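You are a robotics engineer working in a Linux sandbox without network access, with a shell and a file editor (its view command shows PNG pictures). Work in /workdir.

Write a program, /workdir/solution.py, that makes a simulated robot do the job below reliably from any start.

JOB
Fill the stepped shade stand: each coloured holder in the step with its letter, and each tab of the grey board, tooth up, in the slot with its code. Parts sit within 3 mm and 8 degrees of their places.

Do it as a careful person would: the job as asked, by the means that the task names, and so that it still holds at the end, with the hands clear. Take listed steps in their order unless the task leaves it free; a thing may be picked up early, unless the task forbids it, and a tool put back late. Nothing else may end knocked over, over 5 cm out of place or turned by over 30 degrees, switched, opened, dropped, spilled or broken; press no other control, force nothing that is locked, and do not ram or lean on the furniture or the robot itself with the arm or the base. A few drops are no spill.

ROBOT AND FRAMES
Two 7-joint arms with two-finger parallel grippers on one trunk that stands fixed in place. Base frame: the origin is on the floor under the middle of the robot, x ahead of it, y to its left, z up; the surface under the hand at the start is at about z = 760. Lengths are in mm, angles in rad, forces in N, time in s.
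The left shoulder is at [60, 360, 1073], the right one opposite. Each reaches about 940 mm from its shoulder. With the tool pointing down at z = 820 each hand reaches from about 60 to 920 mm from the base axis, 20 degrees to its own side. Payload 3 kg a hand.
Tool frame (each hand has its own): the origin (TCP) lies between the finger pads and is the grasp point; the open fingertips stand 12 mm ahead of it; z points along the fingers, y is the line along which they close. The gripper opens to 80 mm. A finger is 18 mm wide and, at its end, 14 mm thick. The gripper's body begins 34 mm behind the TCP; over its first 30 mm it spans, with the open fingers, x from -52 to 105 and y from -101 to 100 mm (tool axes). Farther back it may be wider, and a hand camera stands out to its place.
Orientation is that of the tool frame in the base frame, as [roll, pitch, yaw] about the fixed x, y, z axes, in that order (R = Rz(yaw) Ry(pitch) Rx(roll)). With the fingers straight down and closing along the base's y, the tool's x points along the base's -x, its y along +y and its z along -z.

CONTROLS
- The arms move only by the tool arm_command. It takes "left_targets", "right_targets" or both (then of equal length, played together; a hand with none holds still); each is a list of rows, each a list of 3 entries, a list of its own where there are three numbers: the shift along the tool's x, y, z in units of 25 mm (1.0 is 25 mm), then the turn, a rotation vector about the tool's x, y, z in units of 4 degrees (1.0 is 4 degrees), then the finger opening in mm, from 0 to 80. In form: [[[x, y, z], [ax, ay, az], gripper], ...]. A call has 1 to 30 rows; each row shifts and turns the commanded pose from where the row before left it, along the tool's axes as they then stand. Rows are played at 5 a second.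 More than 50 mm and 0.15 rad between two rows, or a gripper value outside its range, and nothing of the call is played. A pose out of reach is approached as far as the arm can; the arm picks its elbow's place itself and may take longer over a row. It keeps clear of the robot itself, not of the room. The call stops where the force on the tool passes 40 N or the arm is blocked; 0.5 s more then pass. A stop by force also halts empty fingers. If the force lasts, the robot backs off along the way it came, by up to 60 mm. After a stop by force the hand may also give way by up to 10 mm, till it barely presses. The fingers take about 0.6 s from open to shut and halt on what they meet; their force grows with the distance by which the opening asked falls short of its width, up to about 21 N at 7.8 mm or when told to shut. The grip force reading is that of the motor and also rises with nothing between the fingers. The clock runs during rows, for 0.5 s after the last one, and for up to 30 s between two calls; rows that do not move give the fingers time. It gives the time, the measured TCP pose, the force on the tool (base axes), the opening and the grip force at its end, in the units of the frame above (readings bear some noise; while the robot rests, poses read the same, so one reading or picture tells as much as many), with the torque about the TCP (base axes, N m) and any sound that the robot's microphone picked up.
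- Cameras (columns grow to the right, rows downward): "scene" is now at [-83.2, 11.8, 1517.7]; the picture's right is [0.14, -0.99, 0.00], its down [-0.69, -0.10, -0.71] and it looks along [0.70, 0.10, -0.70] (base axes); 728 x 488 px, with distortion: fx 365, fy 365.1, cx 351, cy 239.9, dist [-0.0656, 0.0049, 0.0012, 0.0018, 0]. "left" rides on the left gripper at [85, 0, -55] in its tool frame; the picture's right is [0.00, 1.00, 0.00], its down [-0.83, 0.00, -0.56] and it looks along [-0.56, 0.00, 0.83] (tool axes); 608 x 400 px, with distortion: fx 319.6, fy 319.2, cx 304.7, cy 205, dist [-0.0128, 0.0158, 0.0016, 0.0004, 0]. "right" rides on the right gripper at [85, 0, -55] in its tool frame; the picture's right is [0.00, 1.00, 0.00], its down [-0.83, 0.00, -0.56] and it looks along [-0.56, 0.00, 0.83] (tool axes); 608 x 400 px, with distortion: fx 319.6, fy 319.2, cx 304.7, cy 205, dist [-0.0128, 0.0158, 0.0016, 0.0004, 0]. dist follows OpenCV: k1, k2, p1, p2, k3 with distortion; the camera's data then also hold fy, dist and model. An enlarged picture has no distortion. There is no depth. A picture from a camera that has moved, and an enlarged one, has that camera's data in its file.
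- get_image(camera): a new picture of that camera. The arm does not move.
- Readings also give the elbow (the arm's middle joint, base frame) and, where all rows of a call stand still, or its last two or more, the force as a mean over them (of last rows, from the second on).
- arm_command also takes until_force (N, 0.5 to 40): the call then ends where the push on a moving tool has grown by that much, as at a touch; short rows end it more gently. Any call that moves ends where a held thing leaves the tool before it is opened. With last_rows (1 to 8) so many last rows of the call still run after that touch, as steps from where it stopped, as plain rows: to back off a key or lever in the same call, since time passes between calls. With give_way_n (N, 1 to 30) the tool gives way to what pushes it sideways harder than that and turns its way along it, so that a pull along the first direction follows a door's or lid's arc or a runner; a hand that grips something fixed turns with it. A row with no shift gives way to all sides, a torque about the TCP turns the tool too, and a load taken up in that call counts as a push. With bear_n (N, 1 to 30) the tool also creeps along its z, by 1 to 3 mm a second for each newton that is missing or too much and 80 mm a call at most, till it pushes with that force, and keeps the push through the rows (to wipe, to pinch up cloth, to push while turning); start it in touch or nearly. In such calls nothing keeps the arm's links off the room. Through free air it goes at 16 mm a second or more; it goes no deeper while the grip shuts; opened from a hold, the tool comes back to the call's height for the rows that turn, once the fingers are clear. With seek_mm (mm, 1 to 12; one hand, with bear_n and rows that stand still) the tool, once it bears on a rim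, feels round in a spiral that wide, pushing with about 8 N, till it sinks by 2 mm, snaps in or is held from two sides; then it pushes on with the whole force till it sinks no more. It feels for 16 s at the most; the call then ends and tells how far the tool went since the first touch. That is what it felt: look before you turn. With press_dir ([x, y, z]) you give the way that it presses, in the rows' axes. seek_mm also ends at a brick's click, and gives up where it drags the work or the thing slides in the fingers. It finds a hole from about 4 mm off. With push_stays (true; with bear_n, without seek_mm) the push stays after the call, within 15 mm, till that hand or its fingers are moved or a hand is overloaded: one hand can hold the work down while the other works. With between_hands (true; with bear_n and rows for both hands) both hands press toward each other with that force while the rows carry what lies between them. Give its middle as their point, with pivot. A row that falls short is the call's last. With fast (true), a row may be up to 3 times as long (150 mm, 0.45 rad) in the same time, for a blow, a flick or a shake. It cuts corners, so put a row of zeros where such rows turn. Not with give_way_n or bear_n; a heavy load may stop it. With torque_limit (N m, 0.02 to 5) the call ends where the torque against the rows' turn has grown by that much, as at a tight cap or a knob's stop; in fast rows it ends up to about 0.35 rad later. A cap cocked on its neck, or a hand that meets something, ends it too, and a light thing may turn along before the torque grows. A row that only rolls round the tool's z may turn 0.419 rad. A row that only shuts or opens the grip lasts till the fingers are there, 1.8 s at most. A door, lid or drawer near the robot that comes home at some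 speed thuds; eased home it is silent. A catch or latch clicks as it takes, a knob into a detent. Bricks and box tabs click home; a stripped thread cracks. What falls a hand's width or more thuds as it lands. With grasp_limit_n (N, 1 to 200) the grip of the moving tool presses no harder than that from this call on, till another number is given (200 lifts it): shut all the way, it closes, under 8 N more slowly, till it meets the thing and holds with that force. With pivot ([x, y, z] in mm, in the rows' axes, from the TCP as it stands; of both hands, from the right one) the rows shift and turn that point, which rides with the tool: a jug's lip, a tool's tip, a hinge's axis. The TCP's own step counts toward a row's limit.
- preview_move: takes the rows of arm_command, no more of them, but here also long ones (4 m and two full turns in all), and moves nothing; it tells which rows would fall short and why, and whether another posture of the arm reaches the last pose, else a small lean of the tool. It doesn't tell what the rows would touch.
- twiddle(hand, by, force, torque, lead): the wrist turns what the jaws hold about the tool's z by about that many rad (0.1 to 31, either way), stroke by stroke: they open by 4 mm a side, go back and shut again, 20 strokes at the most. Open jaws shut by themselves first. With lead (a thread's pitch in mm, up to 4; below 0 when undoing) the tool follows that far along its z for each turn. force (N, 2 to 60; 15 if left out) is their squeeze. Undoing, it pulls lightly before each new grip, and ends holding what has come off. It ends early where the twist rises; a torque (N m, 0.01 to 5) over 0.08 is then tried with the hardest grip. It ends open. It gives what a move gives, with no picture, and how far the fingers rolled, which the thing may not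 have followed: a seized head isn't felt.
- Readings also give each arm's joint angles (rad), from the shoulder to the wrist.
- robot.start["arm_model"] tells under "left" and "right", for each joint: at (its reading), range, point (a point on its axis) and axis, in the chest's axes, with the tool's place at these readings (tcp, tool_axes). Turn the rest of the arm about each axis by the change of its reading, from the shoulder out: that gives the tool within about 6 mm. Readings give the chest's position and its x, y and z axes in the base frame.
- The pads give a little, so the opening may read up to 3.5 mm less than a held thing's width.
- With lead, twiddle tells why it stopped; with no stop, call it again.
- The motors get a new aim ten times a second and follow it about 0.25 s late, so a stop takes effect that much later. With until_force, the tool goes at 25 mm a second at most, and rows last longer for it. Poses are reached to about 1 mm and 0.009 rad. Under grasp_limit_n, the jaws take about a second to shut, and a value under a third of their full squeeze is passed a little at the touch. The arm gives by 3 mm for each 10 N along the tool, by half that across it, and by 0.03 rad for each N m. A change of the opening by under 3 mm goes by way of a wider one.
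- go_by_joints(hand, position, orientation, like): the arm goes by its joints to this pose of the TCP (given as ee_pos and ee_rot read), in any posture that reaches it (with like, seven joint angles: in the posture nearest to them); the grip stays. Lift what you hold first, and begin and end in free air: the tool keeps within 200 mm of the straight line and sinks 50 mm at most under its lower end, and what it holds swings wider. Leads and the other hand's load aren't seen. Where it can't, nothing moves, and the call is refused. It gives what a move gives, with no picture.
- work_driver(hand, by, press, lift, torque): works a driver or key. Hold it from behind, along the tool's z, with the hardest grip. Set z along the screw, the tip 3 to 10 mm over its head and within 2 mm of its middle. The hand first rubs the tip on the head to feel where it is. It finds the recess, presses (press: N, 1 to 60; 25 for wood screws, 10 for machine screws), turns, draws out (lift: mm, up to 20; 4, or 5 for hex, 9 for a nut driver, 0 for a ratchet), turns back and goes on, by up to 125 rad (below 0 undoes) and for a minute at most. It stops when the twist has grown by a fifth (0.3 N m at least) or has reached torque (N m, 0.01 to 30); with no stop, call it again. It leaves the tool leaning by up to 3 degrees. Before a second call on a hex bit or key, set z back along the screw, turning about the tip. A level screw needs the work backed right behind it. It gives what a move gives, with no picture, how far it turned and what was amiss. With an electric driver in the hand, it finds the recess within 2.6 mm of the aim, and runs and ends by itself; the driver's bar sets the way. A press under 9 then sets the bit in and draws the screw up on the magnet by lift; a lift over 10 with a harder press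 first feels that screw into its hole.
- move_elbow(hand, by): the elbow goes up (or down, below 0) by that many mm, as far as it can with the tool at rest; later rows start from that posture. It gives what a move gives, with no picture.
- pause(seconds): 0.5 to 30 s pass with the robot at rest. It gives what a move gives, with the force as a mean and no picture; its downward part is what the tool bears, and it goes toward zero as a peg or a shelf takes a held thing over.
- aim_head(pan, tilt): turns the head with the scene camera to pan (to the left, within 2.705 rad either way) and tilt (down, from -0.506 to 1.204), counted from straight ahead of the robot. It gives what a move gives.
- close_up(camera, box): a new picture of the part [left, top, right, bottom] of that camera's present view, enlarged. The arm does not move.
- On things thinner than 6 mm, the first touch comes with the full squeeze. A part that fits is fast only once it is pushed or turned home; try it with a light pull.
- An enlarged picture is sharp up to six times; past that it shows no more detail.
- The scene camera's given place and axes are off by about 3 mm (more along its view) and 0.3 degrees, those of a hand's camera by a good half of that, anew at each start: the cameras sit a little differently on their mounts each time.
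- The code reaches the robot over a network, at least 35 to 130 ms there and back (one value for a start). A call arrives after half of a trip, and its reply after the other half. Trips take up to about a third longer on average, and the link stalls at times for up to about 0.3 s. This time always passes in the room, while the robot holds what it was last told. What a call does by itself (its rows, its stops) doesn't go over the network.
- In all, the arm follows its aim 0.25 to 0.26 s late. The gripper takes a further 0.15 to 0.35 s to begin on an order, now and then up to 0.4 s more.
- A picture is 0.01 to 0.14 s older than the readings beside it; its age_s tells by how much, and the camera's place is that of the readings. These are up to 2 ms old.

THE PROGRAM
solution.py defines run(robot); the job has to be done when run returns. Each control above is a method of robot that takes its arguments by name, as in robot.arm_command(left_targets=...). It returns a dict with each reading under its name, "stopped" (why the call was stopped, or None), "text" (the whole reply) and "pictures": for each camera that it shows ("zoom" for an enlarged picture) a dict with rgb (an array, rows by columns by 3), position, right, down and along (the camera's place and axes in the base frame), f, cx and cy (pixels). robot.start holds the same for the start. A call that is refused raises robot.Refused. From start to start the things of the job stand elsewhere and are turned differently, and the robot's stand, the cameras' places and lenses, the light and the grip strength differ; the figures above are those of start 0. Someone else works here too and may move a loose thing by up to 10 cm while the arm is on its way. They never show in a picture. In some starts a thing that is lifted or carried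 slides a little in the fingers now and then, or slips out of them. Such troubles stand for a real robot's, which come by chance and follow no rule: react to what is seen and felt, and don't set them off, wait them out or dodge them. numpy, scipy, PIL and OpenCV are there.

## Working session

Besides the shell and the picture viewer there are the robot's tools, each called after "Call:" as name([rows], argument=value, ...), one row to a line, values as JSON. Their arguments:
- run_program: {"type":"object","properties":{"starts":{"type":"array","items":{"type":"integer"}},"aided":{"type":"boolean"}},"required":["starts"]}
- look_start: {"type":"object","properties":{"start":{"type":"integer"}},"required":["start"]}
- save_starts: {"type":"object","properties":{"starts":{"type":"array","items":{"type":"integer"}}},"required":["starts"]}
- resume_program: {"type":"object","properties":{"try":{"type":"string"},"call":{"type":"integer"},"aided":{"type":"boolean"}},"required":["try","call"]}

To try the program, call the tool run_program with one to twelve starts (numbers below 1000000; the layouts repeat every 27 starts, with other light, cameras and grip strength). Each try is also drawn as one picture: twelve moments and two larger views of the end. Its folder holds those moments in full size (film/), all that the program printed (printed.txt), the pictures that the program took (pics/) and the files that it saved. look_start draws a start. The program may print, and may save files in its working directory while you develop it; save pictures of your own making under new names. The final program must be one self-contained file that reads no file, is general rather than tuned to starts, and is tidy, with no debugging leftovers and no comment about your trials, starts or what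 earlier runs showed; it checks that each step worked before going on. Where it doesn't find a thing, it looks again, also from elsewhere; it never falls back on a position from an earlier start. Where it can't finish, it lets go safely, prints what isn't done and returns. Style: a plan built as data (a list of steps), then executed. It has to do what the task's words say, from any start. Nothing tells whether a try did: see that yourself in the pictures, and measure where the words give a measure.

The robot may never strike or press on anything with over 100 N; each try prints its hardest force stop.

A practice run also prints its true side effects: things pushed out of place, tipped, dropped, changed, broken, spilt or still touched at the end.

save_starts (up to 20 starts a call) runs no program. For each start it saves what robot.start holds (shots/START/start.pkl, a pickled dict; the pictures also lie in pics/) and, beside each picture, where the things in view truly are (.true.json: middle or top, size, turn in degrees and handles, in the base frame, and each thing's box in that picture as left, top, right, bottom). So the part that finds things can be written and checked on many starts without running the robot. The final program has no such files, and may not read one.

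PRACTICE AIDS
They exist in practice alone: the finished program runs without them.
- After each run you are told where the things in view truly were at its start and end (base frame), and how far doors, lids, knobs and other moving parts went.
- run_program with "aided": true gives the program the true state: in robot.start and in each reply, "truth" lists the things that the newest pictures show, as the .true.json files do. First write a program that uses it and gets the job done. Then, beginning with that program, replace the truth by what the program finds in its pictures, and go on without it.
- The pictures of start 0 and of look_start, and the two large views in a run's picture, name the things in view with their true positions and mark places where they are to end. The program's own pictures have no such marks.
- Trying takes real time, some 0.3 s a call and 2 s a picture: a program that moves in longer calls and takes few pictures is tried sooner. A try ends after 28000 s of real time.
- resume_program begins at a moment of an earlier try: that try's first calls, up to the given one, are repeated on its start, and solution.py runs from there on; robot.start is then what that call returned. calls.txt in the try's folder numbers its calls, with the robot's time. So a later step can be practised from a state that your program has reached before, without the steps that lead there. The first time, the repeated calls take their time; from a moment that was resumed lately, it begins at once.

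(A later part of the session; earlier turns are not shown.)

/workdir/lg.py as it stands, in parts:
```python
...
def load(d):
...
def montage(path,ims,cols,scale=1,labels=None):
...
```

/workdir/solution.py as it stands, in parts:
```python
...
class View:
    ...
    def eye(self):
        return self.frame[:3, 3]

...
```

View /workdir/v/a.png

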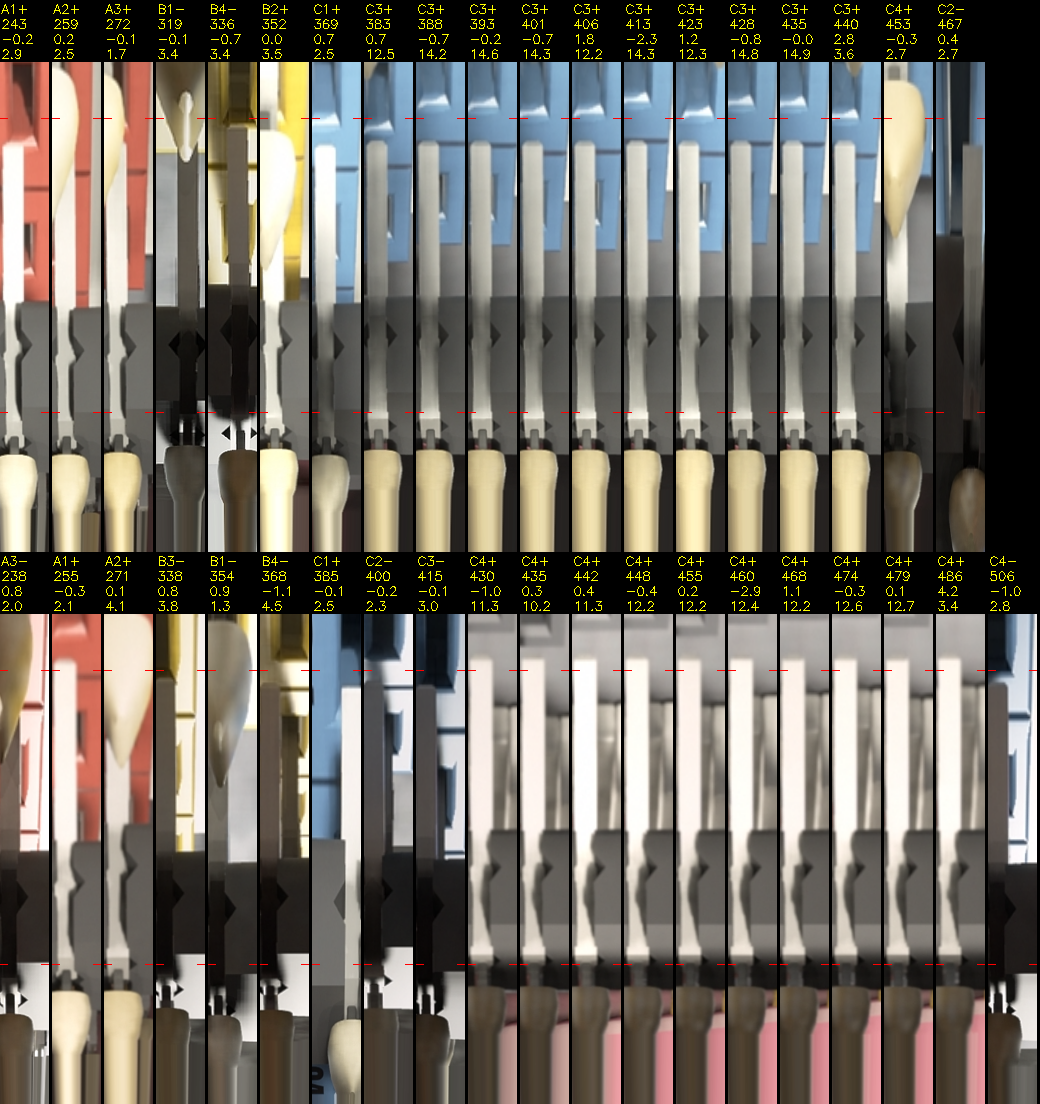

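```bash
cd /workdir; grep -E "^\[(4[2-9][0-9]|50[0-9]) " runs/020_start169/notes.txt | grep -v "watch\|STEP\|settled" | cut -c1-150 | head -60; python3 lg.py runs/020_start169 3 0.85 425 430 435 448 486 495
```

```text
[421 t953.7] inspect tab C3 0.91 [0.75, -0.17, 0.18] [0.08, 0.44, -0.36]
[421 t953.7] leg tab C4 left [0.0, 0.0, 36.25] [0.0, -0.26, -0.97] 3.0 [8.0, 108.0, 0.0]
[422 t962.3] detour [310.53, 0.0]
[424 t968.8] carrier the board 0.86 [0.38, -0.23, 0.02] 0.0
[427 t974.0] gripped tab C4 2.4 0.29 -0.15 [-0.4, -0.2, -0.5]
[427 t974.0] way up 0 0 0
[430 t977.2] held tab C4 2.4 0.96 [0.2, 0.34, 0.12] [0.33, 0.1, -0.17]
[430 t977.2] carrier the board 0.88 [0.15, 0.16, 0.03] 0.0
[432 t980.4] entered True [0.99, -0.98, 11.29] [0.0, 0.3, 0.6] 2.4
[435 t982.8] held tab C4 2.4 0.97 [0.04, 0.5, 0.07] [0.47, 0.07, -0.16]
[435 t982.8] carrier the board 0.84 [-0.22, 0.09, 0.04] 0.0
[439 t988.0] entered True [0.83, 0.34, 10.22] [0.0, 0.6, 0.3] 2.4
[442 t990.4] held tab C4 2.4 0.95 [0.0, 0.34, 0.08] [0.31, 0.01, -0.09]
[442 t990.4] carrier the board 0.81 [0.05, 0.06, 0.03] 0.0
[445 t994.4] entered True [1.22, 0.41, 11.26] [-0.8, -0.4, -0.2] 2.4
[448 t996.7] held tab C4 2.4 0.94 [-0.0, 0.32, 0.03] [0.26, 0.04, -0.1]
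[448 t996.7] carrier the board 0.86 [0.14, 0.05, -0.02] 0.0
[452 t1001.7] entered True [-1.5, -0.36, 12.2] [-0.2, 0.2, 0.7] 2.4
[455 t1004.0] held tab C4 2.4 0.93 [0.0, 0.63, 0.03] [0.71, -0.02, -0.07]
[455 t1004.0] carrier the board 0.81 [-0.04, -0.09, 0.04] 0.0
[457 t1007.1] entered True [-0.24, 0.22, 12.17] [0.0, -0.3, 0.2] 2.4
[460 t1009.5] held tab C4 2.4 0.92 [-0.01, 0.26, 0.1] [0.2, -0.03, -0.09]
[460 t1009.5] carrier the board 0.86 [0.06, 0.22, -0.01] -0.0
[463 t1013.6] entered True [0.54, -2.9, 12.36] [-1.0, 0.3, -0.2] 2.4
[466 t1019.3] carrier the stand 0.65 [0.17, -1.14, 0.0] -0.64
[466 t1019.3] carrier the board 0.63 [-0.55, -0.24, -0.01] 0.0
[468 t1030.1] held tab C4 2.4 0.9 [-0.01, 0.26, 0.06] [0.03, 0.06, -0.04]
[468 t1030.1] carrier the board 0.85 [0.38, -0.03, -0.01] -0.0
[471 t1034.1] entered True [0.36, 1.06, 12.16] [0.3, -0.6, 0.3] 2.4
[474 t1036.5] held tab C4 2.4 0.92 [-0.0, 0.27, 0.06] [-0.06, -0.1, -0.05]
[474 t1036.5] carrier the board 0.8 [-0.38, 0.39, -0.04] -0.16
[476 t1039.7] entered True [2.75, -0.3, 12.57] [0.3, -1.8, -0.1] 2.4
[479 t1042.2] held tab C4 2.4 0.91 [0.0, 0.48, -0.0] [0.57, -0.03, -0.01]
[479 t1042.2] carrier the board 0.86 [0.12, -0.25, -0.0] 0.01
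[482 t1046.0] entered True [-2.96, 0.14, 12.73] [0.1, -0.2, -0.2] 2.4
[486 t1049.2] held tab C4 2.4 0.9 [-0.0, 0.24, 0.05] [0.19, 0.06, -0.05]
[486 t1049.2] carrier the board 0.84 [0.56, -0.08, -0.02] 0.26
[491 t1055.7] entered False [0.15, 4.25, 3.41] [0.9, 0.4, -0.4] 2.4
[496 t1063.7] inspect tab C4 0.9 [0.38, -0.54, -0.23] [-0.09, 0.42, 0.3]
[496 t1063.7] leg tab C4 right [0.0, 0.0, 37.5] [0.0, 0.0, -1.0] 3.0 [6.1, -37.5, 10.0]
[500 t1074.8] carrier the board 0.78 [-0.3, 0.03, 0.03] -0.0
[503 t1079.8] gripped tab C4 2.2 -0.53 -0.47 [-0.4, 0.3, 0.4]
[503 t1079.8] way up 0 0 0
[506 t1084.2] held tab C4 2.2 0.88 [-0.47, -0.24, -0.04] [-0.25, -0.35, 0.34]
[506 t1084.2] carrier holder C 0.92 [0.28, 1.35, 0.02] 0.01
```

View /workdir/v/a.png

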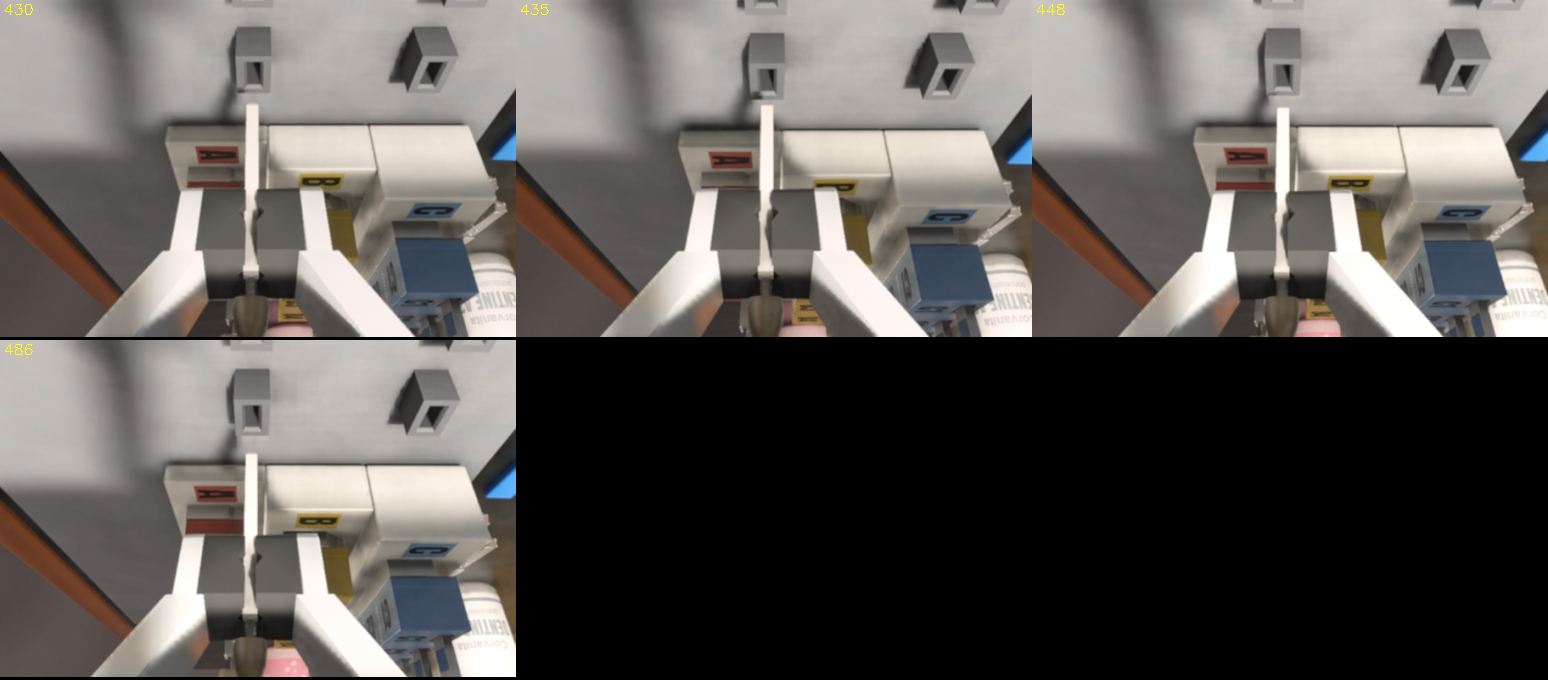

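```bash
cd /workdir; cp solution.py exp/solution_023.py; cp -r src src_023; grep -E "^\[(19[0-9]|20[0-5]) " runs/022_start272/notes.txt | cut -c1-150; sed -n 192,198p runs/022_start272/calls.txt; cat > exp/e8.py <<'E'
import numpy as np, cv2
from numpy.linalg import inv, norm
from scipy.spatial.transform import Rotation
np.set_printoptions(suppress=True,precision=2,linewidth=170)
def run(robot):
    st=robot.start
    side='left' if st['left_gripper_width']<20 else 'right'
    S={}
    def read(r):
        P=np.eye(4);P[:3,3]=r[side+'_ee_pos'];P[:3,:3]=Rotation.from_euler('xyz',r[side+'_ee_rot']).as_matrix();S['P']=P;S['r']=r;return r
    read(st);P0=S['P'].copy();centre=P0[:3,3]-np.array([0.26,-0.14,0.24+18.5])
    foot=inv(P0)@np.r_[P0[:3,3]-(0,0,37.5),1]
    def where(): return (S['P']@foot)[:3]-(centre-(0,0,37.5))
    def go(d,n,rot=(0,0,0),wait=0,**kw):
        v=(S['P'][:3,:3].T@np.array(d,float)/25/n).tolist()
        return read(robot.arm_command(**{side+'_targets':[[v,(np.degrees(rot)/4/n).tolist(),0.0]]*n+[[[0,0,0],[0,0,0],0.0]]*wait},**kw))
    def settle(off):
        for k in range(4):
            d=np.r_[off,18.5]-where();rot=Rotation.from_matrix(S['P'][:3,:3].T@P0[:3,:3]).as_rotvec()
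            if norm(d[:2])<0.4 and abs(d[2])<1: break
            d=P0[:3,3]+np.r_[off,0]-(0.26,-0.14,0.24)-S['P'][:3,3]
            go(d*(1 if k==0 else .7),2,rot*.7,wait=1)
    def show(tag,t0):
        r=S['r'];print('   ',tag,where(),'F',np.array(r[side+'_force']),'rot',np.degrees(Rotation.from_matrix(P0[:3,:3].T@S['P'][:3,:3]).as_rotvec()),'w',r[side+'_gripper_width'],'dt %.1f'%(r['t']-t0),(r['stopped'] or '')[:90], '|', r['text'].split('\n')[-1][:170] if 'seek' in tag or 'give' in tag else '')
    def pic(name):
        cv2.imwrite(name+'.png',robot.close_up(camera=side,box=[180,130,430,330])['pictures']['zoom']['rgb'][:,:,::-1])
    pic('p0')
    for method in ('force','give','seek'):
        for off in [(1.4,0),(-1.4,0),(0,1.6),(0,-1.6),(1.3,1.3)]+([(3,0),(0,-3.5),(-2.5,2.5)] if method=='seek' else []):
            settle(off);print(method,off,where());t0=S['r']['t']
            r=go((0,0,2.5-where()[2]),7,until_force=4);show('first',t0)
            if r['stopped'] and where()[2]>8:
                t0=S['r']['t']
                if method=='force': go((0,0,2.5-where()[2]),6,until_force=10)
                if method=='give': go((0,0,2.5-where()[2]),6,until_force=8,give_way_n=1.5)
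                if method=='seek': go((0,0,0),2,bear_n=6,seek_mm=4,press_dir=(-S['P'][2,:3]).tolist())
                show(method,t0)
            go((0,0,18.5-where()[2]),3)
        settle((0,0));pic('p_'+method)
E
cp exp/e8.py solution.py
```

```text
[192 t365.8] held tab A1 2.6 0.97 [0.23, 0.38, 0.02] [0.11, 0.11, -0.42]
[192 t365.8] carrier holder A 0.86 [-0.26, -0.36, -0.0] 0.0
[194 t368.2] settled 2.5 [0.26, -0.14, 0.24]
[195 t369.8] entered True [0.86, -0.24, 12.34] [0.4, 0.7, 0.0] 2.6
[198 t372.0] held tab A1 2.6 0.98 [0.01, -0.13, 0.25] [0.27, 0.12, -0.22]
[198 t372.0] carrier holder A 0.91 [0.14, -0.92, 0.0] -0.04
[201 t375.4] settled 2.5 [0.17, 0.39, -0.02]
[202 t377.3] entered False [-0.09, 1.21, 1.89] [0.0, 0.1, -0.2] 2.6
[204 t379.9] watch left [690.19, 46.43, 814.36] 0.46 [670.38, 36.24, 894.55] -11.38 11.62
192 365.8 s close_up
193 367.2 s arm_command
194 368.2 s arm_command
195 369.8 s arm_command
196 370.6 s arm_command
197 372.0 s arm_command
198 372.1 s close_up
```

Call:
resume_program(try="022_start272", call=194)

```text
start 272: the program ran to its end; ended at 533 s after 111 calls; force stops 0; side effects: sg tab a1 is still touched; picture: runs/024_start272/film.png
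truly, at the start (base frame, mm): sample tab middle [698.0, 152.0, 794.0], turned -90.0 degrees; sample tab middle [750.0, 186.0, 794.0], turned -90.0 degrees; sample tab middle [698.0, -98.0, 794.0], turned -90.0 degrees; sample tab middle [750.0, -132.0, 794.0], turned -90.0 degrees; tab holder middle [619.0, -159.0, 778.0], turned -105.0 degrees; sample tab middle [698.0, -166.0, 794.0], turned -90.0 degrees; sample tab middle [750.0, 118.0, 794.0], turned -90.0 degrees; sample tab middle [750.0, -166.0, 794.0], turned -90.0 degrees; sample tab middle [698.0, 186.0, 794.0], turned -90.0 degrees; tab holder middle [645.0, 235.0, 776.0], turned 74.0 degrees; sample tab middle [750.0, -98.0, 794.0], turned -90.0 degrees; sample tab middle [698.0, -132.0, 794.0], turned -90.0 degrees; sample tab middle [698.0, 118.0, 794.0], turned -90.0 degrees; sample tab middle [750.0, 152.0, 794.0], turned -90.0 degrees; tab holder middle [595.0, 44.0, 778.0], turned -94.0 degrees; pink flask lid middle [738.0, -343.0, 975.0], turned -90.0 degrees
truly, at the end (base frame, mm): sample tab middle [690.0, 47.0, 833.0], turned -89.0 degrees; sample tab middle [750.0, 186.0, 794.0], turned -90.0 degrees; sample tab middle [688.0, -3.0, 814.0], turned -90.0 degrees; sample tab middle [689.0, -28.0, 814.0], turned -90.0 degrees; tab holder middle [683.0, 9.0, 788.0], turned -90.0 degrees; sample tab middle [698.0, -166.0, 794.0], turned -90.0 degrees; sample tab middle [750.0, 118.0, 794.0], turned -90.0 degrees; sample tab middle [750.0, -166.0, 794.0], turned -90.0 degrees; sample tab middle [698.0, 186.0, 794.0], turned -90.0 degrees; tab holder middle [722.0, 10.0, 799.0], turned -90.0 degrees; sample tab middle [750.0, -98.0, 794.0], turned -90.0 degrees; sample tab middle [698.0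, -132.0, 794.0], turned -90.0 degrees; sample tab middle [698.0, 118.0, 794.0], turned -90.0 degrees; sample tab middle [750.0, 152.0, 794.0], turned -90.0 degrees; tab holder middle [760.0, 10.0, 810.0], turned -90.0 degrees; shade stand middle [721.0, 10.0, 785.0], turned -90.0 degrees
truly, parts that move: lamp head turns from 0 (shut) to 35 (open) degrees: -0 at the start, -0 to -0 on the way, -0 at the end; lamp button slides from 0 (shut) to 3 (open) mm: -0 at the start, -0 to -0 on the way, -0 at the end; powder jar lid turns from 0 (shut) to 170 (open) degrees: 128 at the start, 128 to 128 on the way, 128 at the end; tweezers slide lock slides from 0 (shut) to 80 (open) mm: 0 at the start, 0 to 0 on the way, 0 at the end
-0.6] rot [-0.   -0.23 -0.11] w 2.8 dt 1.6 stopped in row 5 (left hand): the force on the tool changed by as much as was asked; the c | 
    seek [-1.21  0.49 -1.36] F [0.2 0.6 0.9] rot [ 0.41  0.06 -0.11] w 2.8 dt 4.8 stopped in row 2 (left hand): it sank and bears again, or is held from two sides; the comm | stopped in row 2 (left hand): it sank and bears again, or is held from two sides; the commanded pose is now the measured one
seek (1.3, 1.3) [ 1.73  1.4  18.54]
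    first [ 2.13  1.5  13.04] F [-0.2 -0.2  0.6] rot [-0.11  0.06  0.  ] w 2.8 dt 1.4 stopped in row 4 (left hand): the force on the tool changed by as much as was asked; the c | 
    seek [-0.58  0.76 -1.06] F [-0.2 -0.3  0.9] rot [ 0.53 -0.46 -0.11] w 2.8 dt 4.6 stopped in row 2 (left hand): it sank and bears again, or is held from two sides; the comm | stopped in row 2 (left hand): it sank and bears again, or is held from two sides; the commanded pose is now the measured one
seek (3, 0) [ 3.09  0.32 18.54]
    first [ 3.69 -0.38 12.94] F [-0.8 -0.9  1.8] rot [ 0.41 -0.06  0.4 ] w 2.8 dt 1.6 stopped in row 6 (left hand): the force on the tool changed by as much as was asked; the c | 
    seek [-1.32  0.61 -1.16] F [0.2 0.3 0.2] rot [ 0.59 -0.69  0.35] w 2.8 dt 7.2 stopped in row 2 (left hand): it sank and bears again, or is held from two sides; the comm | stopped in row 2 (left hand): it sank and bears again, or is held from two sides; the commanded pose is now the measured one
seek (0, -3.5) [-0.04 -3.25 18.64]
    first [ 0.86 -3.35 12.84] F [-0.2 -0.1 -0.5] rot [ 0.   -0.17  0.4 ] w 2.8 dt 1.4 stopped in row 4 (left hand): the force on the tool changed by as much as was asked; the c | 
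    seek [-0.52  0.21 -1.56] F [-0.4  0.3  0.5] rot [ 0.59 -0.23  0.4 ] w 2.8 dt 6.5 stopped in row 2 (left hand): it sank and bears again, or is held from two sides; the comm | stopped in row 2 (left hand): it sank and bears again, or is held from two sides; the commanded pose is now the measured one
seek (-2.5, 2.5) [-1.82  2.81 17.74]
    first [-1.89  2.1  12.94] F [0.2 0.4 0.3] rot [-0.23  0.06 -0.11] w 2.8 dt 1.4 stopped in row 5 (left hand): the force on the tool changed by as much as was asked; the c | 
    seek [-1.    0.69 -1.46] F [1.3 0.6 1.4] rot [-0.52 -0.11 -0.  ] w 2.8 dt 4.7 stopped in row 2 (left hand): it sank and bears again, or is held from two sides; the comm | stopped in row 2 (left hand): it sank and bears again, or is held from two sides; the commanded pose is now the measured one
```

```bash
cd /workdir; cut -c1-135 runs/024_start272/printed.txt; python3 -c "
import lg,cv2
lg.montage('v/a.png',[cv2.imread('runs/024_start272/'+n+'.png')[:,:,::-1] for n in('p0','p_force','p_give','p_seek')],4,.65)"
```

```text
force (1.4, 0) [ 0.86 -0.24 18.64]
    first [0.92 0.06 3.44] F [ 0.  -0.5  0.1] rot [ 0.07 -0.   -0.  ] w 2.8 dt 2.0  | 
force (-1.4, 0) [-1.94 -0.34 17.84]
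    first [-0.94  0.26  2.64] F [ 0.5 -0.5 -1.2] rot [0. 0. 0.] w 2.8 dt 1.9  | 
force (0, 1.6) [-0.04  1.16 17.74]
    first [0.02 1.16 2.34] F [-1.4 -0.7  0.2] rot [ 0.07 -0.   -0.  ] w 2.8 dt 2.0  | 
force (0, -1.6) [-0.04 -1.24 18.04]
    first [ 0.17 -0.24  4.04] F [-0.5  2.6  0. ] rot [ 0.12  0.46 -0.11] w 2.8 dt 2.2 stopped in row 7 (left hand): the force on the to
force (1.3, 1.3) [ 0.58  1.8  18.74]
    first [0.68 2.2  4.74] F [ 0.5 -0.2  0.4] rot [-0.34  0.06  0.29] w 2.8 dt 2.3 stopped in row 7 (left hand): the force on the tool 
give (1.4, 0) [ 1.54 -0.05 18.54]
    first [ 1.64 -0.53  4.94] F [-0.3 -0.2  1. ] rot [ 0.18 -0.29  0.17] w 2.8 dt 2.4 stopped in row 7 (left hand): the force on the to
give (-1.4, 0) [-1.06  0.11 18.14]
    first [-0.99  0.08  2.74] F [3.  2.1 0. ] rot [ 0.07  0.34 -0.34] w 2.8 dt 1.9  | 
give (0, 1.6) [ 0.24  1.51 17.74]
    first [0.34 1.01 2.44] F [0.7 0.7 0.7] rot [ 0.18 -0.23  0.17] w 2.8 dt 2.0  | 
give (0, -1.6) [-0.13 -1.28 18.64]
    first [ 0.27 -1.48 13.04] F [-0.1 -0.5  0.8] rot [ 0.3  -0.06  0.  ] w 2.8 dt 1.6 stopped in row 5 (left hand): the force on the to
    give [ 0.16 -2.25 12.94] F [0.1 0.6 1.6] rot [-0.   -0.17 -0.06] w 2.8 dt 1.3 stopped in row 4 (left hand): the force on the tool c
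give (1.3, 1.3) [ 2.06  1.85 18.54]
    first [ 3.16  1.65 12.94] F [0.3 0.2 0. ] rot [-0.   -0.17 -0.06] w 2.8 dt 1.6 stopped in row 5 (left hand): the force on the tool 
    give [ 3.31  1.65 12.84] F [0.4 0.6 0.6] rot [-0.23 -0.17 -0.  ] w 2.8 dt 1.4 stopped in row 5 (left hand): the force on the tool c
seek (1.4, 0) [ 1.18  0.2  18.74]
    first [ 1.18 -0.2  10.64] F [ 0.7 -0.8  0.7] rot [0.11 0.06 0.06] w 2.8 dt 1.6 stopped in row 5 (left hand): the force on the tool 
    seek [-1.81  0.45 -0.96] F [0.7 0.3 0.1] rot [-0.8  -0.17 -0.  ] w 2.8 dt 6.5 stopped in row 2 (left hand): it sank and bears again
seek (-1.4, 0) [-1.26  0.08 18.14]
    first [-1.68  0.08  3.94] F [ 0.4 -0.5 -0.2] rot [0.06 0.34 0.  ] w 2.8 dt 2.0  | 
seek (0, 1.6) [-0.46  2.38 18.14]
    first [ 0.44  2.28 12.94] F [ 0.1 -0.3 -0.1] rot [ 0.18  0.34 -0.  ] w 2.8 dt 1.5 stopped in row 5 (left hand): the force on the to
    seek [-0.48  0.81 -1.36] F [0.5 0.9 0.5] rot [ 0.06 -0.23 -0.11] w 2.8 dt 3.8 stopped in row 2 (left hand): it sank and bears again
seek (0, -1.6) [ 0.26 -1.89 18.74]
    first [ 0.96 -1.79 13.04] F [ 0.3  0.1 -0.6] rot [-0.   -0.23 -0.11] w 2.8 dt 1.6 stopped in row 5 (left hand): the force on the to
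    seek [-1.21  0.49 -1.36] F [0.2 0.6 0.9] rot [ 0.41  0.06 -0.11] w 2.8 dt 4.8 stopped in row 2 (left hand): it sank and bears again
seek (1.3, 1.3) [ 1.73  1.4  18.54]
    first [ 2.13  1.5  13.04] F [-0.2 -0.2  0.6] rot [-0.11  0.06  0.  ] w 2.8 dt 1.4 stopped in row 4 (left hand): the force on the to
    seek [-0.58  0.76 -1.06] F [-0.2 -0.3  0.9] rot [ 0.53 -0.46 -0.11] w 2.8 dt 4.6 stopped in row 2 (left hand): it sank and bears ag
seek (3, 0) [ 3.09  0.32 18.54]
    first [ 3.69 -0.38 12.94] F [-0.8 -0.9  1.8] rot [ 0.41 -0.06  0.4 ] w 2.8 dt 1.6 stopped in row 6 (left hand): the force on the to
    seek [-1.32  0.61 -1.16] F [0.2 0.3 0.2] rot [ 0.59 -0.69  0.35] w 2.8 dt 7.2 stopped in row 2 (left hand): it sank and bears again
seek (0, -3.5) [-0.04 -3.25 18.64]
    first [ 0.86 -3.35 12.84] F [-0.2 -0.1 -0.5] rot [ 0.   -0.17  0.4 ] w 2.8 dt 1.4 stopped in row 4 (left hand): the force on the to
    seek [-0.52  0.21 -1.56] F [-0.4  0.3  0.5] rot [ 0.59 -0.23  0.4 ] w 2.8 dt 6.5 stopped in row 2 (left hand): it sank and bears ag
seek (-2.5, 2.5) [-1.82  2.81 17.74]
    first [-1.89  2.1  12.94] F [0.2 0.4 0.3] rot [-0.23  0.06 -0.11] w 2.8 dt 1.4 stopped in row 5 (left hand): the force on the tool 
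    seek [-1.    0.69 -1.46] F [1.3 0.6 1.4] rot [-0.52 -0.11 -0.  ] w 2.8 dt 4.7 stopped in row 2 (left hand): it sank and bears again
```

View /workdir/v/a.png

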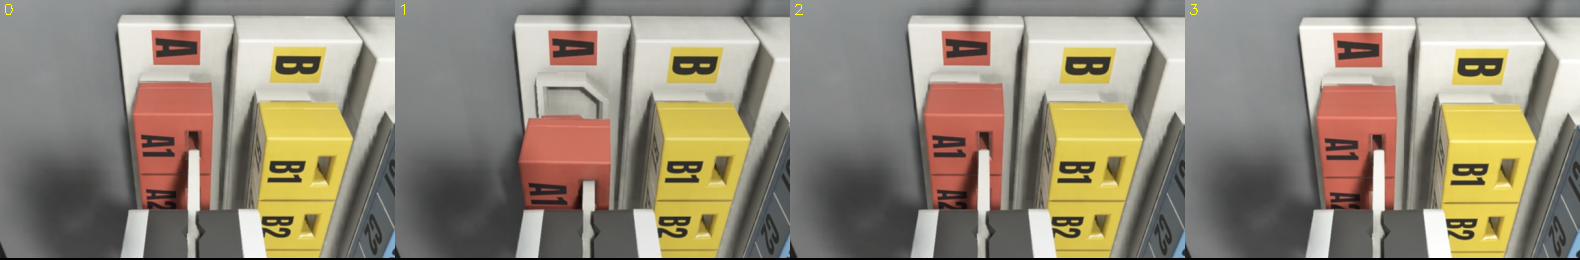

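```bash
cd /workdir; sed -n 330,660p src/2_vision.py; cat build.py; cat ed.py
```

```text
            for _, x, y, yaw in chart.peaks(merits, yaws, BOARD_GUESSES, 80)]


def fit_board(guess, view):
    """The board near a guess, as far as one view from afar can tell."""
    motions = desk_motions(guess[:3, 3], spread(69, 3), spread(20, 2))
    return search_shape(BOARD_WITH_STAND, guess, view, motions, (10, 10, 0.1, 0.01, 0.01, 3), blur=1.6, tries=6)


def refit_board(board, view):
    """The board as one close view shows it, starting from a frame that is nearly right."""
    motions = desk_motions(board[:3, 3], spread(18, 1.5), lifts=spread(4, 2))
    return search_shape(BOARD_WITH_STAND, board, view, motions, (4, 4, 4, 0.5, 0.5, 1))


def calibrate(board, views):
    """The board frame on which the views agree; their cameras' seats are corrected to it."""
    lenses = list({id(view.lens): view.lens for view in views}.values())
    doubt = np.array([20, 20, 0.7, 0.001, 0.001, 0.05] + [1.5, 1.5, 2, 0.003, 0.003, 0.003] * len(lenses))
    sightings = []
    for view in views:
        fit = refit_board(board, view)
        if fit.support > 0.6:
            points, pixels, _ = view.edge_points(BOARD_WITH_STAND, fit.frame)
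            sightings.append((view, place(inv(fit.frame), points[::8]), pixels[::8]))
    if any(sum(view.lens is lens for view, _, _ in sightings) < 3 for lens in lenses):
        raise Trouble("the hand cameras did not see the stand well enough")

    def misses(values):
        """The values and the views' errors, each in units of what is to be expected."""
        motions = [motion_of(six) for six in (values * doubt).reshape(-1, 6)]
        for lens, seat in zip(lenses, motions[1:]):
            lens.seat = seat
        return np.concatenate([values] + [
            (view.project(place(board @ motions[0], points)) - pixels).ravel()
            / (AIMING_ERROR * view.focal * np.sqrt(len(points) / 4)) for view, points, pixels in sightings])

    values = least_squares(misses, np.zeros(len(doubt)), loss="soft_l1").x
    if norm(misses(values)) > 12:
        raise Trouble("the views of the stand do not agree")
    note("calibrated", len(sightings), norm(misses(values)), values * doubt)
    return board @ motion_of((values * doubt)[:6])


def board_white(views, board):
    """The colour that the grey board has in the views of one camera, leaving out what is overexposed."""
    points = place(board, [[(x, y, 0) for y in spread(190, 10)] for x in (-85, -65, -45, -25, 90)])
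    colours = np.vstack([view.read(points).reshape(-1, 3)[view.shows(points.reshape(-1, 3), [(board, BOARD_WITH_STAND.boxes)])]
                         for view in views])
    brightest = colours.max(1)
    return np.median(colours[brightest <= max(235, np.percentile(brightest, 25))], 0)


def patch_costs(view, board, x, z):
    """How far the colour of a step's letter patches lies from that of each letter."""
    rims = [[(x + dx, y + dy, z) for dx in spread(6, 1) for dy in (-5, 5)] for y in (-LETTER_PATCH_Y, LETTER_PATCH_Y)]
    colours = view.read(place(board, rims)).reshape(-1, 3)
    vivid = colours[np.argsort(np.ptp(colours / view.lens.white, axis=1))[-16:]]
    return colour_letter_costs(vivid.mean(0), view.lens.white)


def step_letters(views, board):
    """The letter of each step, from the front one back."""
    costs = np.median([[patch_costs(view, board, x, z) for x, z in STEPS] for view in views], 0)
    rows, columns = linear_sum_assignment(costs)
    if costs[rows, columns].max() > 25:
        raise Trouble("the letters of the steps are not clear")
    return [LETTERS[k] for k in columns]


def guess_holder(letter, views, chart):
    """Likely places (merit, x, y, yaw) of a holder: bars of its colour and size."""
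    points = chart.at(DESK_Z + 18)
    colour, seen = np.zeros((2, *points.shape[:2]), np.float32)
    for view in views:
        image = cv2.morphologyEx(colourfulness(view.rgb, view.lens.white, letter), cv2.MORPH_CLOSE, np.ones((3, 3)))
        weight = view.inside(view.project(points)) * view.read(points, np.float32(~view.covered()))
        colour += weight * view.read(points, image)
        seen += weight
    colour /= np.maximum(seen, 1)
    yaws = np.arange(0, 180, 6)
    merits = [mean_under(colour, chart.oblong(yaw, (12, 48), 90))
              - 1.5 * mean_under(colour, chart.oblong(yaw, (38, 78), 90) - chart.oblong(yaw, (25, 63), 90))
              for yaw in yaws]
    return [peak for peak in chart.peaks(merits, yaws, 3, 60) if peak[0] > 0.2]


# How a holder can lie: its roll about its long axis, and the height of its middle.
HOLDER_RESTS = [(0, 12.0), (90, 12.0), (-90, 12.0), (180, 12.0), (59, 13.4), (-59, 13.4)]
HOLDER_DOUBT = (5, 5, 5, 8, 6, 6)


def refit_holder(letter, frame, view, reach=6.0):
    """The holder near a frame; the support counts its edges and its print alike."""
    motions = desk_motions(place(frame, HOLDER.centre), spread(reach, 1.5), spread(reach, 3), (-4, 0, 4))
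    fit = search_shape(HOLDER, frame, view, motions, HOLDER_DOUBT, blur=1.0, tries=2)
    return Fit(fit.frame, (fit.support + print_match(letter, fit.frame, view)) / 2)


def fit_holder(letter, guesses, view):
    """The holder near one of the guesses (x, y, ground, yaw), whichever way it lies there."""
    fits = []
    for (roll, height), (x, y, ground, yaw), flip in itertools.product(HOLDER_RESTS, guesses, (0, 180)):
        frame = shift(x, y, ground + height) @ turn("z", yaw + flip) @ turn("y", roll)
        fits.append(refit_holder(letter, frame @ shift(*-HOLDER.centre), view, reach=12))
        if fits[-1].support > 0.8:
            break
    fits.sort(key=lambda fit: -fit.support)
    note("rests", [round(float(f.support), 2) for f in fits[:6]], len(fits))
    for fit in fits[:3]:
        for pitch in (0, -7, 7):
            fits.append(refit_holder(letter, fit.frame @ about(HOLDER.centre, turn("x", pitch)), view, reach=4.5))
    return max(fits, key=lambda fit: fit.support)


def refit_level(shape, frame, view, reach):
    """The shape near a frame, given that it can only have slid and turned on the level."""
    unmoved = fit_shape(shape, frame, [view], (0.7, 0.7, 0.1, 0.02, 0.02, 0.03), reaches=(1.5, 1.0, 0.72))
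    motions = desk_motions(place(frame, shape.centre), spread(reach, 1.5), spread(reach / 2, 1.5))
    moved = search_shape(shape, frame, view, motions, (2, 2, 0.1, 0.02, 0.02, 1), tries=2)
    return moved if moved.support > unmoved.support + 0.04 else unmoved


def find_level(shape, frame, view):
    """The shape within a hand's breadth of a frame, on the same level."""
    motions = desk_motions(place(frame, shape.centre), spread(108, 6), spread(40, 5))
    rough = search_shape(shape, frame, view, motions, (6, 6, 0.1, 0.02, 0.02, 4), blur=3.0, tries=6)
    return max((refit_level(shape, start, view, 7.5) for start in (frame, rough.frame)), key=lambda fit: fit.support)


# ---------------------------------------------------------------------------- finding a fallen tab

BAND_TINTS = {"A": (0.8, -0.35, -0.45), "B": (0.5, 0.3, -0.8), "C": (-0.72, 0.05, 0.68)}
BAND_MIDDLE = np.array([-TAB_HALF[0], 0, np.mean(TAB_BAND)])
TAB_TURNS = np.array([turn("z", yaw) @ turn("y", 90 - pitch) @ turn("z", roll) @ shift(*-BAND_MIDDLE)
                      for pitch in (0, 25, -25, 50, 70, 90) for roll in spread(90, 30)
                      for yaw in range(0, 360, 10) if pitch < 90 or roll == 0])
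CODE_FACE = tab_face(-1, TAB_CODE_Z, 15)._replace(height=9)
CODE_SPOTS = face_points(CODE_FACE)[1::3, 1::3].reshape(-1, 3)
BAND_SPOTS = np.array([BAND_MIDDLE + (0, y, z + dz) for z in (0, -7.5, 7.5) for y in (-3, 0, 3) for dz in (-2, 0, 2)])
CODE_INK = {code: cv2.GaussianBlur(printed(CODE_FACE, [(code, 0, 0)], 8.6), (0, 0), 1.8)[1::3, 1::3].ravel()
            for code in CODES}
ANY_CODE = np.linalg.qr(np.c_[np.ones(len(CODE_SPOTS)), CODE_SPOTS[:, 1:], np.mean(list(CODE_INK.values()), 0)])[0]


def tint(view, letter):
    """How strongly each pixel leans toward the colour that goes with a letter, from 0 to 1."""
    white = np.float32(view.lens.white / view.lens.white.mean())
    hue = np.log(cv2.GaussianBlur(view.rgb, (0, 0), 1) / white + 15)
    hue -= hue.mean(2, keepdims=True)
    toward = hue @ np.float32(BAND_TINTS[letter])
    return np.clip((toward - 2 * np.sqrt(abs((hue ** 2).sum(2) - toward ** 2))) / 0.15, 0, 1)


class LabelFinder:
    """Looks in a view for a tab's label: its code, and the coloured band on grey next to that."""

    def __init__(self, code, view, spot):
        self.code, self.view, self.distance = code, view, norm(spot - view.eye)
        self.dark = -cv2.GaussianBlur(view.rgb.mean(2), (0, 0), 0.3 * view.pixels_per_mm(spot))
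        self.tint = tint(view, code[0])

    def matches(self, frames):
        """How well the view shows the label for each frame of the tab; 1 is best.

        Half of the score is for what sets the code apart from any other code.
        """
        rays = self.view.eye - frames[:, :3, 3]
        tints = self.view.read(place_all(frames, BAND_SPOTS), self.tint).reshape(len(frames), 3, -1).mean(2)
        score = 0.6 * (np.minimum((tints[:, 0] - tints[:, 1:].max(1)) / 0.6, 1) - 1)
        score -= -(frames[:, :3, 0] * rays).sum(1) < 0.35 * norm(rays, axis=1)
        dark = self.view.read(place_all(frames, CODE_SPOTS), self.dark)
        for common in (ANY_CODE[:, :3], ANY_CODE):
            seen, ink = (shades - shades @ common @ common.T for shades in (dark, CODE_INK[self.code]))
            score += 0.5 * seen @ ink / (norm(ink) * (norm(seen, axis=1) + 10))
        return score

    def bands(self, count=14):
        """Points that may be the band: coloured, with no colour on two opposite sides."""
        scale = self.view.focal / self.distance
        tints, angles = cv2.GaussianBlur(self.tint, (0, 0), 1.2 * scale), np.arange(8) * np.pi / 8
        merit = tints - np.min([np.maximum(np.roll(tints, step, (0, 1)), np.roll(tints, -step, (0, 1)))
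                                for step in np.int32(7 * scale * np.c_[np.sin(angles), np.cos(angles)])], 0)
        peaks = np.argwhere((merit > 0.2) & (merit == cv2.dilate(merit, disc(int(3.5 * scale)))))
        pixels = peaks[np.argsort(-merit[tuple(peaks.T)])[:count], ::-1]
        rays = np.c_[(pixels - self.view.middle) / self.view.focal, np.ones(len(pixels))]
        return place(self.view.frame, rays * self.distance / norm(rays, axis=1, keepdims=True))

    def slid(self, frames, slides):
        """The frames, each moved along the line of sight by each of the distances."""
        ray = place(frames[0], BAND_MIDDLE) - self.view.eye
        return np.concatenate([shift(*slide * ray / norm(ray)) @ frames for slide in slides])

    def guess(self):
        """The best fit of the label; its distance from the camera is vague."""
        facing_turns = TAB_TURNS[TAB_TURNS[:, :3, 0] @ self.view.frame[:3, 2] > 0.1]
        fits = [climb([self], self.slid(shift(*band) @ facing_turns, (-40, -5))) for band in self.bands()]
        return max(fits, key=lambda fit: fit.support, default=Fit(None, 0.0))


@functools.lru_cache
def small_moves(round_number):
    steps = np.random.default_rng(round_number).normal(size=(40, 6)) * (0.8, 0.8, 0.8, 0.07, 0.07, 0.14)
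    return np.array([np.eye(4)] + [about(CODE_FACE.middle, motion_of(step * 0.8 ** round_number)) for step in steps])


def climb(finders, frames, patient=False):
    """The best fit of a label that small moves from the frames lead to."""
    for round_number in range(12 if patient else 9):
        merit = np.mean([finder.matches(frames) for finder in finders], 0)
        best = frames[np.argsort(-merit)[:8]]
        if not patient and merit.max() < min(0.1 + 0.12 * round_number, 0.6):
            break
        moved = (best[:, None] @ small_moves(round_number)).reshape(-1, 4, 4)
        frames = np.concatenate([moved, finders[0].slid(best, (-8, -3, 3, 8))])
    return Fit(best[0], merit.max())


def fit_tab(finder, guess, others):
    """The tab that a finder has guessed, made exact by other views; label and edges count alike."""
    finders = [finder] + [LabelFinder(finder.code, view, guess[:3, 3]) for view in others]
    rough = climb(finders, finder.slid(guess[None], spread(50, 2)), patient=True)
    turned = shift(*place(rough.frame, BAND_MIDDLE)) @ TAB_TURNS
    lengthwise, crosswise = (turned[:, :3, axis] @ finder.view.frame[:3, 2] > 0 for axis in (2, 1))
    fits = []
    for frames in [rough.frame[None]] + [turned[2 * lengthwise + crosswise == slope] for slope in range(4)]:
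        label = climb(finders, frames, patient=True)
        edges = fit_shape(TAB, label.frame, [each.view for each in finders], (1, 1, 1, 3, 3, 5), (1.2, 0.8))
        fits.append(Fit(edges.frame, (label.support + edges.support) / 2))
    return max(fits, key=lambda fit: fit.support)


def resting_tab(frame, grounds):
    """A tab's frame with its front up, or else to the left or the robot (front and back look alike).

    A tab that nearly lies flat on one of the grounds is taken to do so exactly.
    """
    frame = max((frame, frame @ turn("z", 180)), key=lambda f: 0.5 * f[2, 1] - f[2, 0] + 0.3 * f[0, 0])
    x, y, z = place(frame, TAB.centre)
    for ground in grounds:
        if frame[2, 0] < -0.97 and abs(frame[2, 2]) < 0.14 and abs(ground + TAB_REST - z) < 2.5:
            return (shift(x, y, ground + TAB_REST) @ turn("z", heading(frame[:, 2])) @ turn("y", 90 - TAB_SLANT)
                    @ shift(*-TAB.centre))
    return frame


# ---------------------------------------------------------------------------- mapping the clutter

BASELINE = 30.0
LOWEST, TALLEST = 44.0, 280.0
NEAR_ENOUGH, FARTHEST = 480.0, 620.0
MISMATCH_UNIT = 20000


def texture(view):
    """The colours and shading slopes of a picture; these do not change with the exposure."""
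    red, green, blue = cv2.split(cv2.GaussianBlur(np.log(view.rgb + 15), (0, 0), 0.8))
    grey = (red + green + blue) / 12
    return np.dstack([red - green, blue - green, cv2.Sobel(grey, -1, 1, 0), cv2.Sobel(grey, -1, 0, 1)])


def mismatches(view, others, nearnesses):
    """For each inverse depth and pixel, how much the other views differ from the view there."""
    size, own = view.rgb.shape[1::-1], texture(view)
    lens = np.array([[view.focal, 0, view.middle[0]], [0, view.focal, view.middle[1]], [0, 0, 1]])
    costs = np.zeros((*size[::-1], len(nearnesses)), np.uint16)
    for other in others:
        motion, image = inv(other.frame) @ view.frame, texture(other)
        clear = np.float32(~other.covered())
        for k, nearness in enumerate(nearnesses):
            plane = lens @ (motion[:3, :3] + np.outer(motion[:3, 3], (0, 0, nearness))) @ inv(lens)
            there, seen = (cv2.warpPerspective(layer, inv(plane), size) for layer in (image, clear))
            difference = cv2.transform(cv2.absdiff(there, own), np.ones((1, 4)))
            cost = cv2.blur(np.minimum(difference, 0.35), (5, 5)) / len(others) + (seen < 0.5)
            costs[..., k] += np.uint16(MISMATCH_UNIT * cost)
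    return costs


def surface_points(view, others):
    """Points, in the camera's frame, on the edges that views from close by also show."""
    nearnesses = np.arange(1 / 1000, 1 / 110, 0.75 / (BASELINE * view.focal))
    costs = mismatches(view, others, nearnesses)
    best = np.clip(costs.argmin(2), 2, len(nearnesses) - 3)
    around = best[..., None] + np.arange(-2, 3)
    _, before, least, after, _ = np.moveaxis(np.take_along_axis(costs, around, 2) / MISMATCH_UNIT, 2, 0)
    np.put_along_axis(costs, around, MISMATCH_UNIT, 2)
    rival = costs.min(2) / MISMATCH_UNIT
    level = best + 0.5 * (before - after) / np.maximum(before + after - 2 * least, 1e-6)
    sure = (rival > 1.35 * least + 0.009) & (np.max([before, after, rival], 0) < 1) & ~view.covered()
    patches = np.int16(16 * sure * np.clip(level, 0, len(nearnesses)))
    cv2.filterSpeckles(patches, 0, 60, 16)
    slope = np.hypot(*(norm(cv2.Sobel(view.tone, -1, *order), axis=2) for order in ((1, 0), (0, 1))))
    rows, columns = np.nonzero((patches > 0) & (slope > 0.5 * cv2.dilate(slope, np.ones((7, 7)))))
    rays = np.c_[(np.c_[columns, rows] - view.middle) / view.focal, np.ones(len(rows))]
    points = rays / np.interp(level[rows, columns], range(len(nearnesses)), nearnesses)[:, None]
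    return np.float32(points[norm(points, axis=1) < FARTHEST])


def clutter_edges(chart, points, ranges):
    """How high the points reach over the desk; those seen from afar only count where none is close."""
    near = ranges < NEAR_ENOUGH
    points = points[near | (KDTree(points[near]).query(points, distance_upper_bound=41)[0] > 40)]
    levels = np.arange(LOWEST, TALLEST, 4.0)
    cells = np.c_[chart.cells(points), (points[:, 2] - DESK_Z - LOWEST) // 4].astype(int)
    counts = np.zeros((*chart.xy.shape[:2], len(levels)), np.float32)
    np.add.at(counts, tuple(cells[((cells >= 0) & (cells < counts.shape)).all(1)].T), 1)
    dense = (counts > 0) & (27 * ndimage.uniform_filter(counts, 3) > 7.5)
    return (dense * np.float32(levels + 4)).max(2)


def clutter_heights(tops):
    """Two maps of the things whose edges reach so high: a generous one and a lean one."""
    heights = np.zeros_like(tops)
    for level in np.arange(LOWEST + 4, TALLEST, 8.0):
        blobs, count = ndimage.label(ndimage.binary_dilation(tops >= level, iterations=3))
        for cells in ((blobs == k + 1) & (tops >= level) for k in range(count)):
            if cells.sum() < 12 and not heights[cells].any():
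                tops = tops * ~cells
                continue
            filled = np.zeros_like(heights)
            hull = cv2.convexHull(cv2.findNonZero(np.uint8(cells)))
            cv2.fillConvexPoly(filled, hull, float(min(tops[cells].max(), level * (1 + level / 270))))
            heights = np.maximum(heights, filled)
    return heights, cv2.morphologyEx(tops, cv2.MORPH_CLOSE, disc(7))


import sys,glob,re,pickle,numpy as np
mode=sys.argv[1]
parts=sorted(glob.glob('src/[0-9]*.py'))
text=''.join(open(p).read() for p in parts)
for extra in sys.argv[2:]: text+='\n\n'+open(extra).read()
if mode=='dev':
    st=pickle.load(open('shots/0/start.pkl','rb'))
    base={k:st[k] for k in ('arm_model','chest position','chest axes')}
    text+='\n_BASE=%r\n'%pickle.dumps(base)+open('dev.py').read()
else:
    text=''.join(l for l in text.splitlines(True) if not re.match(r'\s*note\(',l)).rstrip()+'\n'
open('solution.py','w').write(text)
print(len(text.splitlines()),'lines')
def edit(path,*pairs):
    s=open(path).read()
    for a,b in zip(pairs[::2],pairs[1::2]):
        assert s.count(a)==1,(s.count(a),a[:80])
        s=s.replace(a,b)
    open(path,'w').write(s)
def between(path,a,b,new):
    s=open(path).read();i=s.index(a);j=s.index(b,i) if b else len(s)
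    open(path,'w').write(s[:i]+new+s[j:])
```

```bash
cd /workdir; grep -E "^\[(29[5-9]|3[0-6][0-9]) " runs/022_start282/notes.txt | grep -v "watch\|STEP\|settled" | cut -c1-150 | head -44; python3 - <<'E'
import lg
L=lg.load('runs/022_start282')
idx=[i for i in range(296,366) if L[i][0]=='close_up']
print(idx)
idx=idx[:4]+idx[-5:]
lg.montage('v/a.png',[L[i][2]['pictures']['zoom']['rgb'] for i in idx],3,.8,idx)
E
```

```text
[295 t578.8] inspect tab C1 0.29 [2.88, 0.93, -0.78] [0.84, -0.03, 1.41]
[297 t581.2] inspect tab C1 -0.16 [-2.17, 0.06, 1.44] [-0.41, 3.43, -0.8]
[299 t584.8] label tab C1 0.94 [697.19, -215.83, 780.0]
[303 t587.8] tab found 2 0.74 [668.89, -211.77, 769.31] [-0.93, -0.26, 0.25]
[303 t587.8] leg tab C1 right [-12.29, 0.0, 40.89] [0.5, 0.0, -0.87] 9.6 [6.1, 37.5, 10.0]
[305 t597.9] hover tab C1 0.86 [-0.24, -0.76, 0.04] [0.42, 1.18, 0.33]
[305 t597.9] both tab C1 [668.6, -212.49, 769.39] [86.84, 48.9, -121.37]
[307 t602.8] ground [0.07, 0.06, -1.97] [0.0, -0.2, -0.3]
[308 t603.8] gripped tab C1 8.1 -1.59 0.75 [0.9, 0.9, 0.7]
[308 t603.8] way up 0 0 0 0
[311 t611.2] held tab C1 8.1 0.92 [-0.55, 0.05, -0.11] [0.03, 0.53, 0.07]
[311 t611.2] carrier holder C 0.92 [-0.37, 0.79, 0.01] 0.57
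[313 t614.5] entered True [0.23, 0.01, 13.82] [-0.3, -0.1, 1.0] 8.1
[317 t617.7] held tab C1 8.1 0.89 [0.1, -0.07, -0.05] [0.07, 0.35, 0.05]
[317 t617.7] carrier holder C 0.92 [-0.11, -0.18, -0.0] -0.0
[320 t621.8] entered True [0.1, 0.22, 13.96] [0.0, 0.9, 0.6] 8.1
[324 t624.9] held tab C1 8.1 0.92 [0.18, -0.08, 0.0] [0.56, 0.19, 0.09]
[324 t624.9] carrier holder C 0.88 [-0.12, 0.2, -0.03] -0.0
[326 t628.1] entered True [1.43, -0.75, 13.8] [0.0, -0.1, 1.0] 8.1
[330 t631.3] held tab C1 8.1 0.85 [0.05, 0.03, -0.05] [-0.41, 0.18, 0.04]
[330 t631.3] carrier holder C 0.9 [0.02, -0.26, -0.01] -0.0
[333 t635.4] entered True [-1.02, 0.25, 13.86] [0.0, 0.0, 1.3] 8.1
[337 t638.9] held tab C1 8.1 0.91 [-0.2, -0.09, -0.02] [0.13, 0.29, 0.08]
[337 t638.9] carrier holder C 0.92 [0.12, 0.31, -0.02] -0.0
[339 t642.3] entered True [0.1, 1.51, 13.98] [0.1, 0.4, 0.7] 8.1
[342 t644.6] held tab C1 8.1 0.98 [0.08, 0.01, -0.0] [-0.06, 0.25, 0.06]
[342 t644.6] carrier holder C 0.94 [-0.04, -0.02, -0.03] -0.0
[345 t648.6] entered True [-0.33, -1.29, 14.11] [-0.5, 0.6, 0.0] 8.1
[348 t653.3] carrier the stand 0.78 [-0.18, 0.14, 0.0] -0.41
[348 t653.3] carrier the board 0.68 [-0.29, -0.45, -0.01] -0.0
[350 t663.9] held tab C1 8.1 0.94 [-0.02, -0.03, 0.06] [0.09, 0.25, 0.06]
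[350 t663.9] carrier holder C 0.92 [0.21, 0.13, -0.01] 0.0
[352 t667.1] entered True [-0.16, -0.08, 14.1] [-0.6, 0.0, -0.4] 8.1
[355 t669.3] held tab C1 8.1 0.98 [0.04, 0.01, 0.01] [-0.11, 0.1, 0.07]
[355 t669.3] carrier holder C 0.93 [0.27, -0.12, 0.01] 0.0
[358 t674.4] entered True [4.08, -0.01, 5.79] [0.6, 0.4, -0.6] 8.1
[362 t680.1] inspect tab C1 0.89 [-1.2, 0.04, 0.41] [-0.08, 0.29, 0.41]
[362 t680.1] leg tab C2 right [0.0, 0.0, 37.5] [0.0, 0.0, -1.0] 3.0 [6.1, 12.5, 10.0]
[364 t685.2] carrier the board 0.77 [0.33, 0.44, 0.04] -0.0
[366 t689.1] gripped tab C2 2.3 -0.09 0.52 [-0.8, 0.7, -0.8]
[366 t689.1] way up 0 0 0 0
[297, 299, 301, 303, 305, 311, 317, 324, 330, 337, 342, 348, 350, 355, 362, 364]
```

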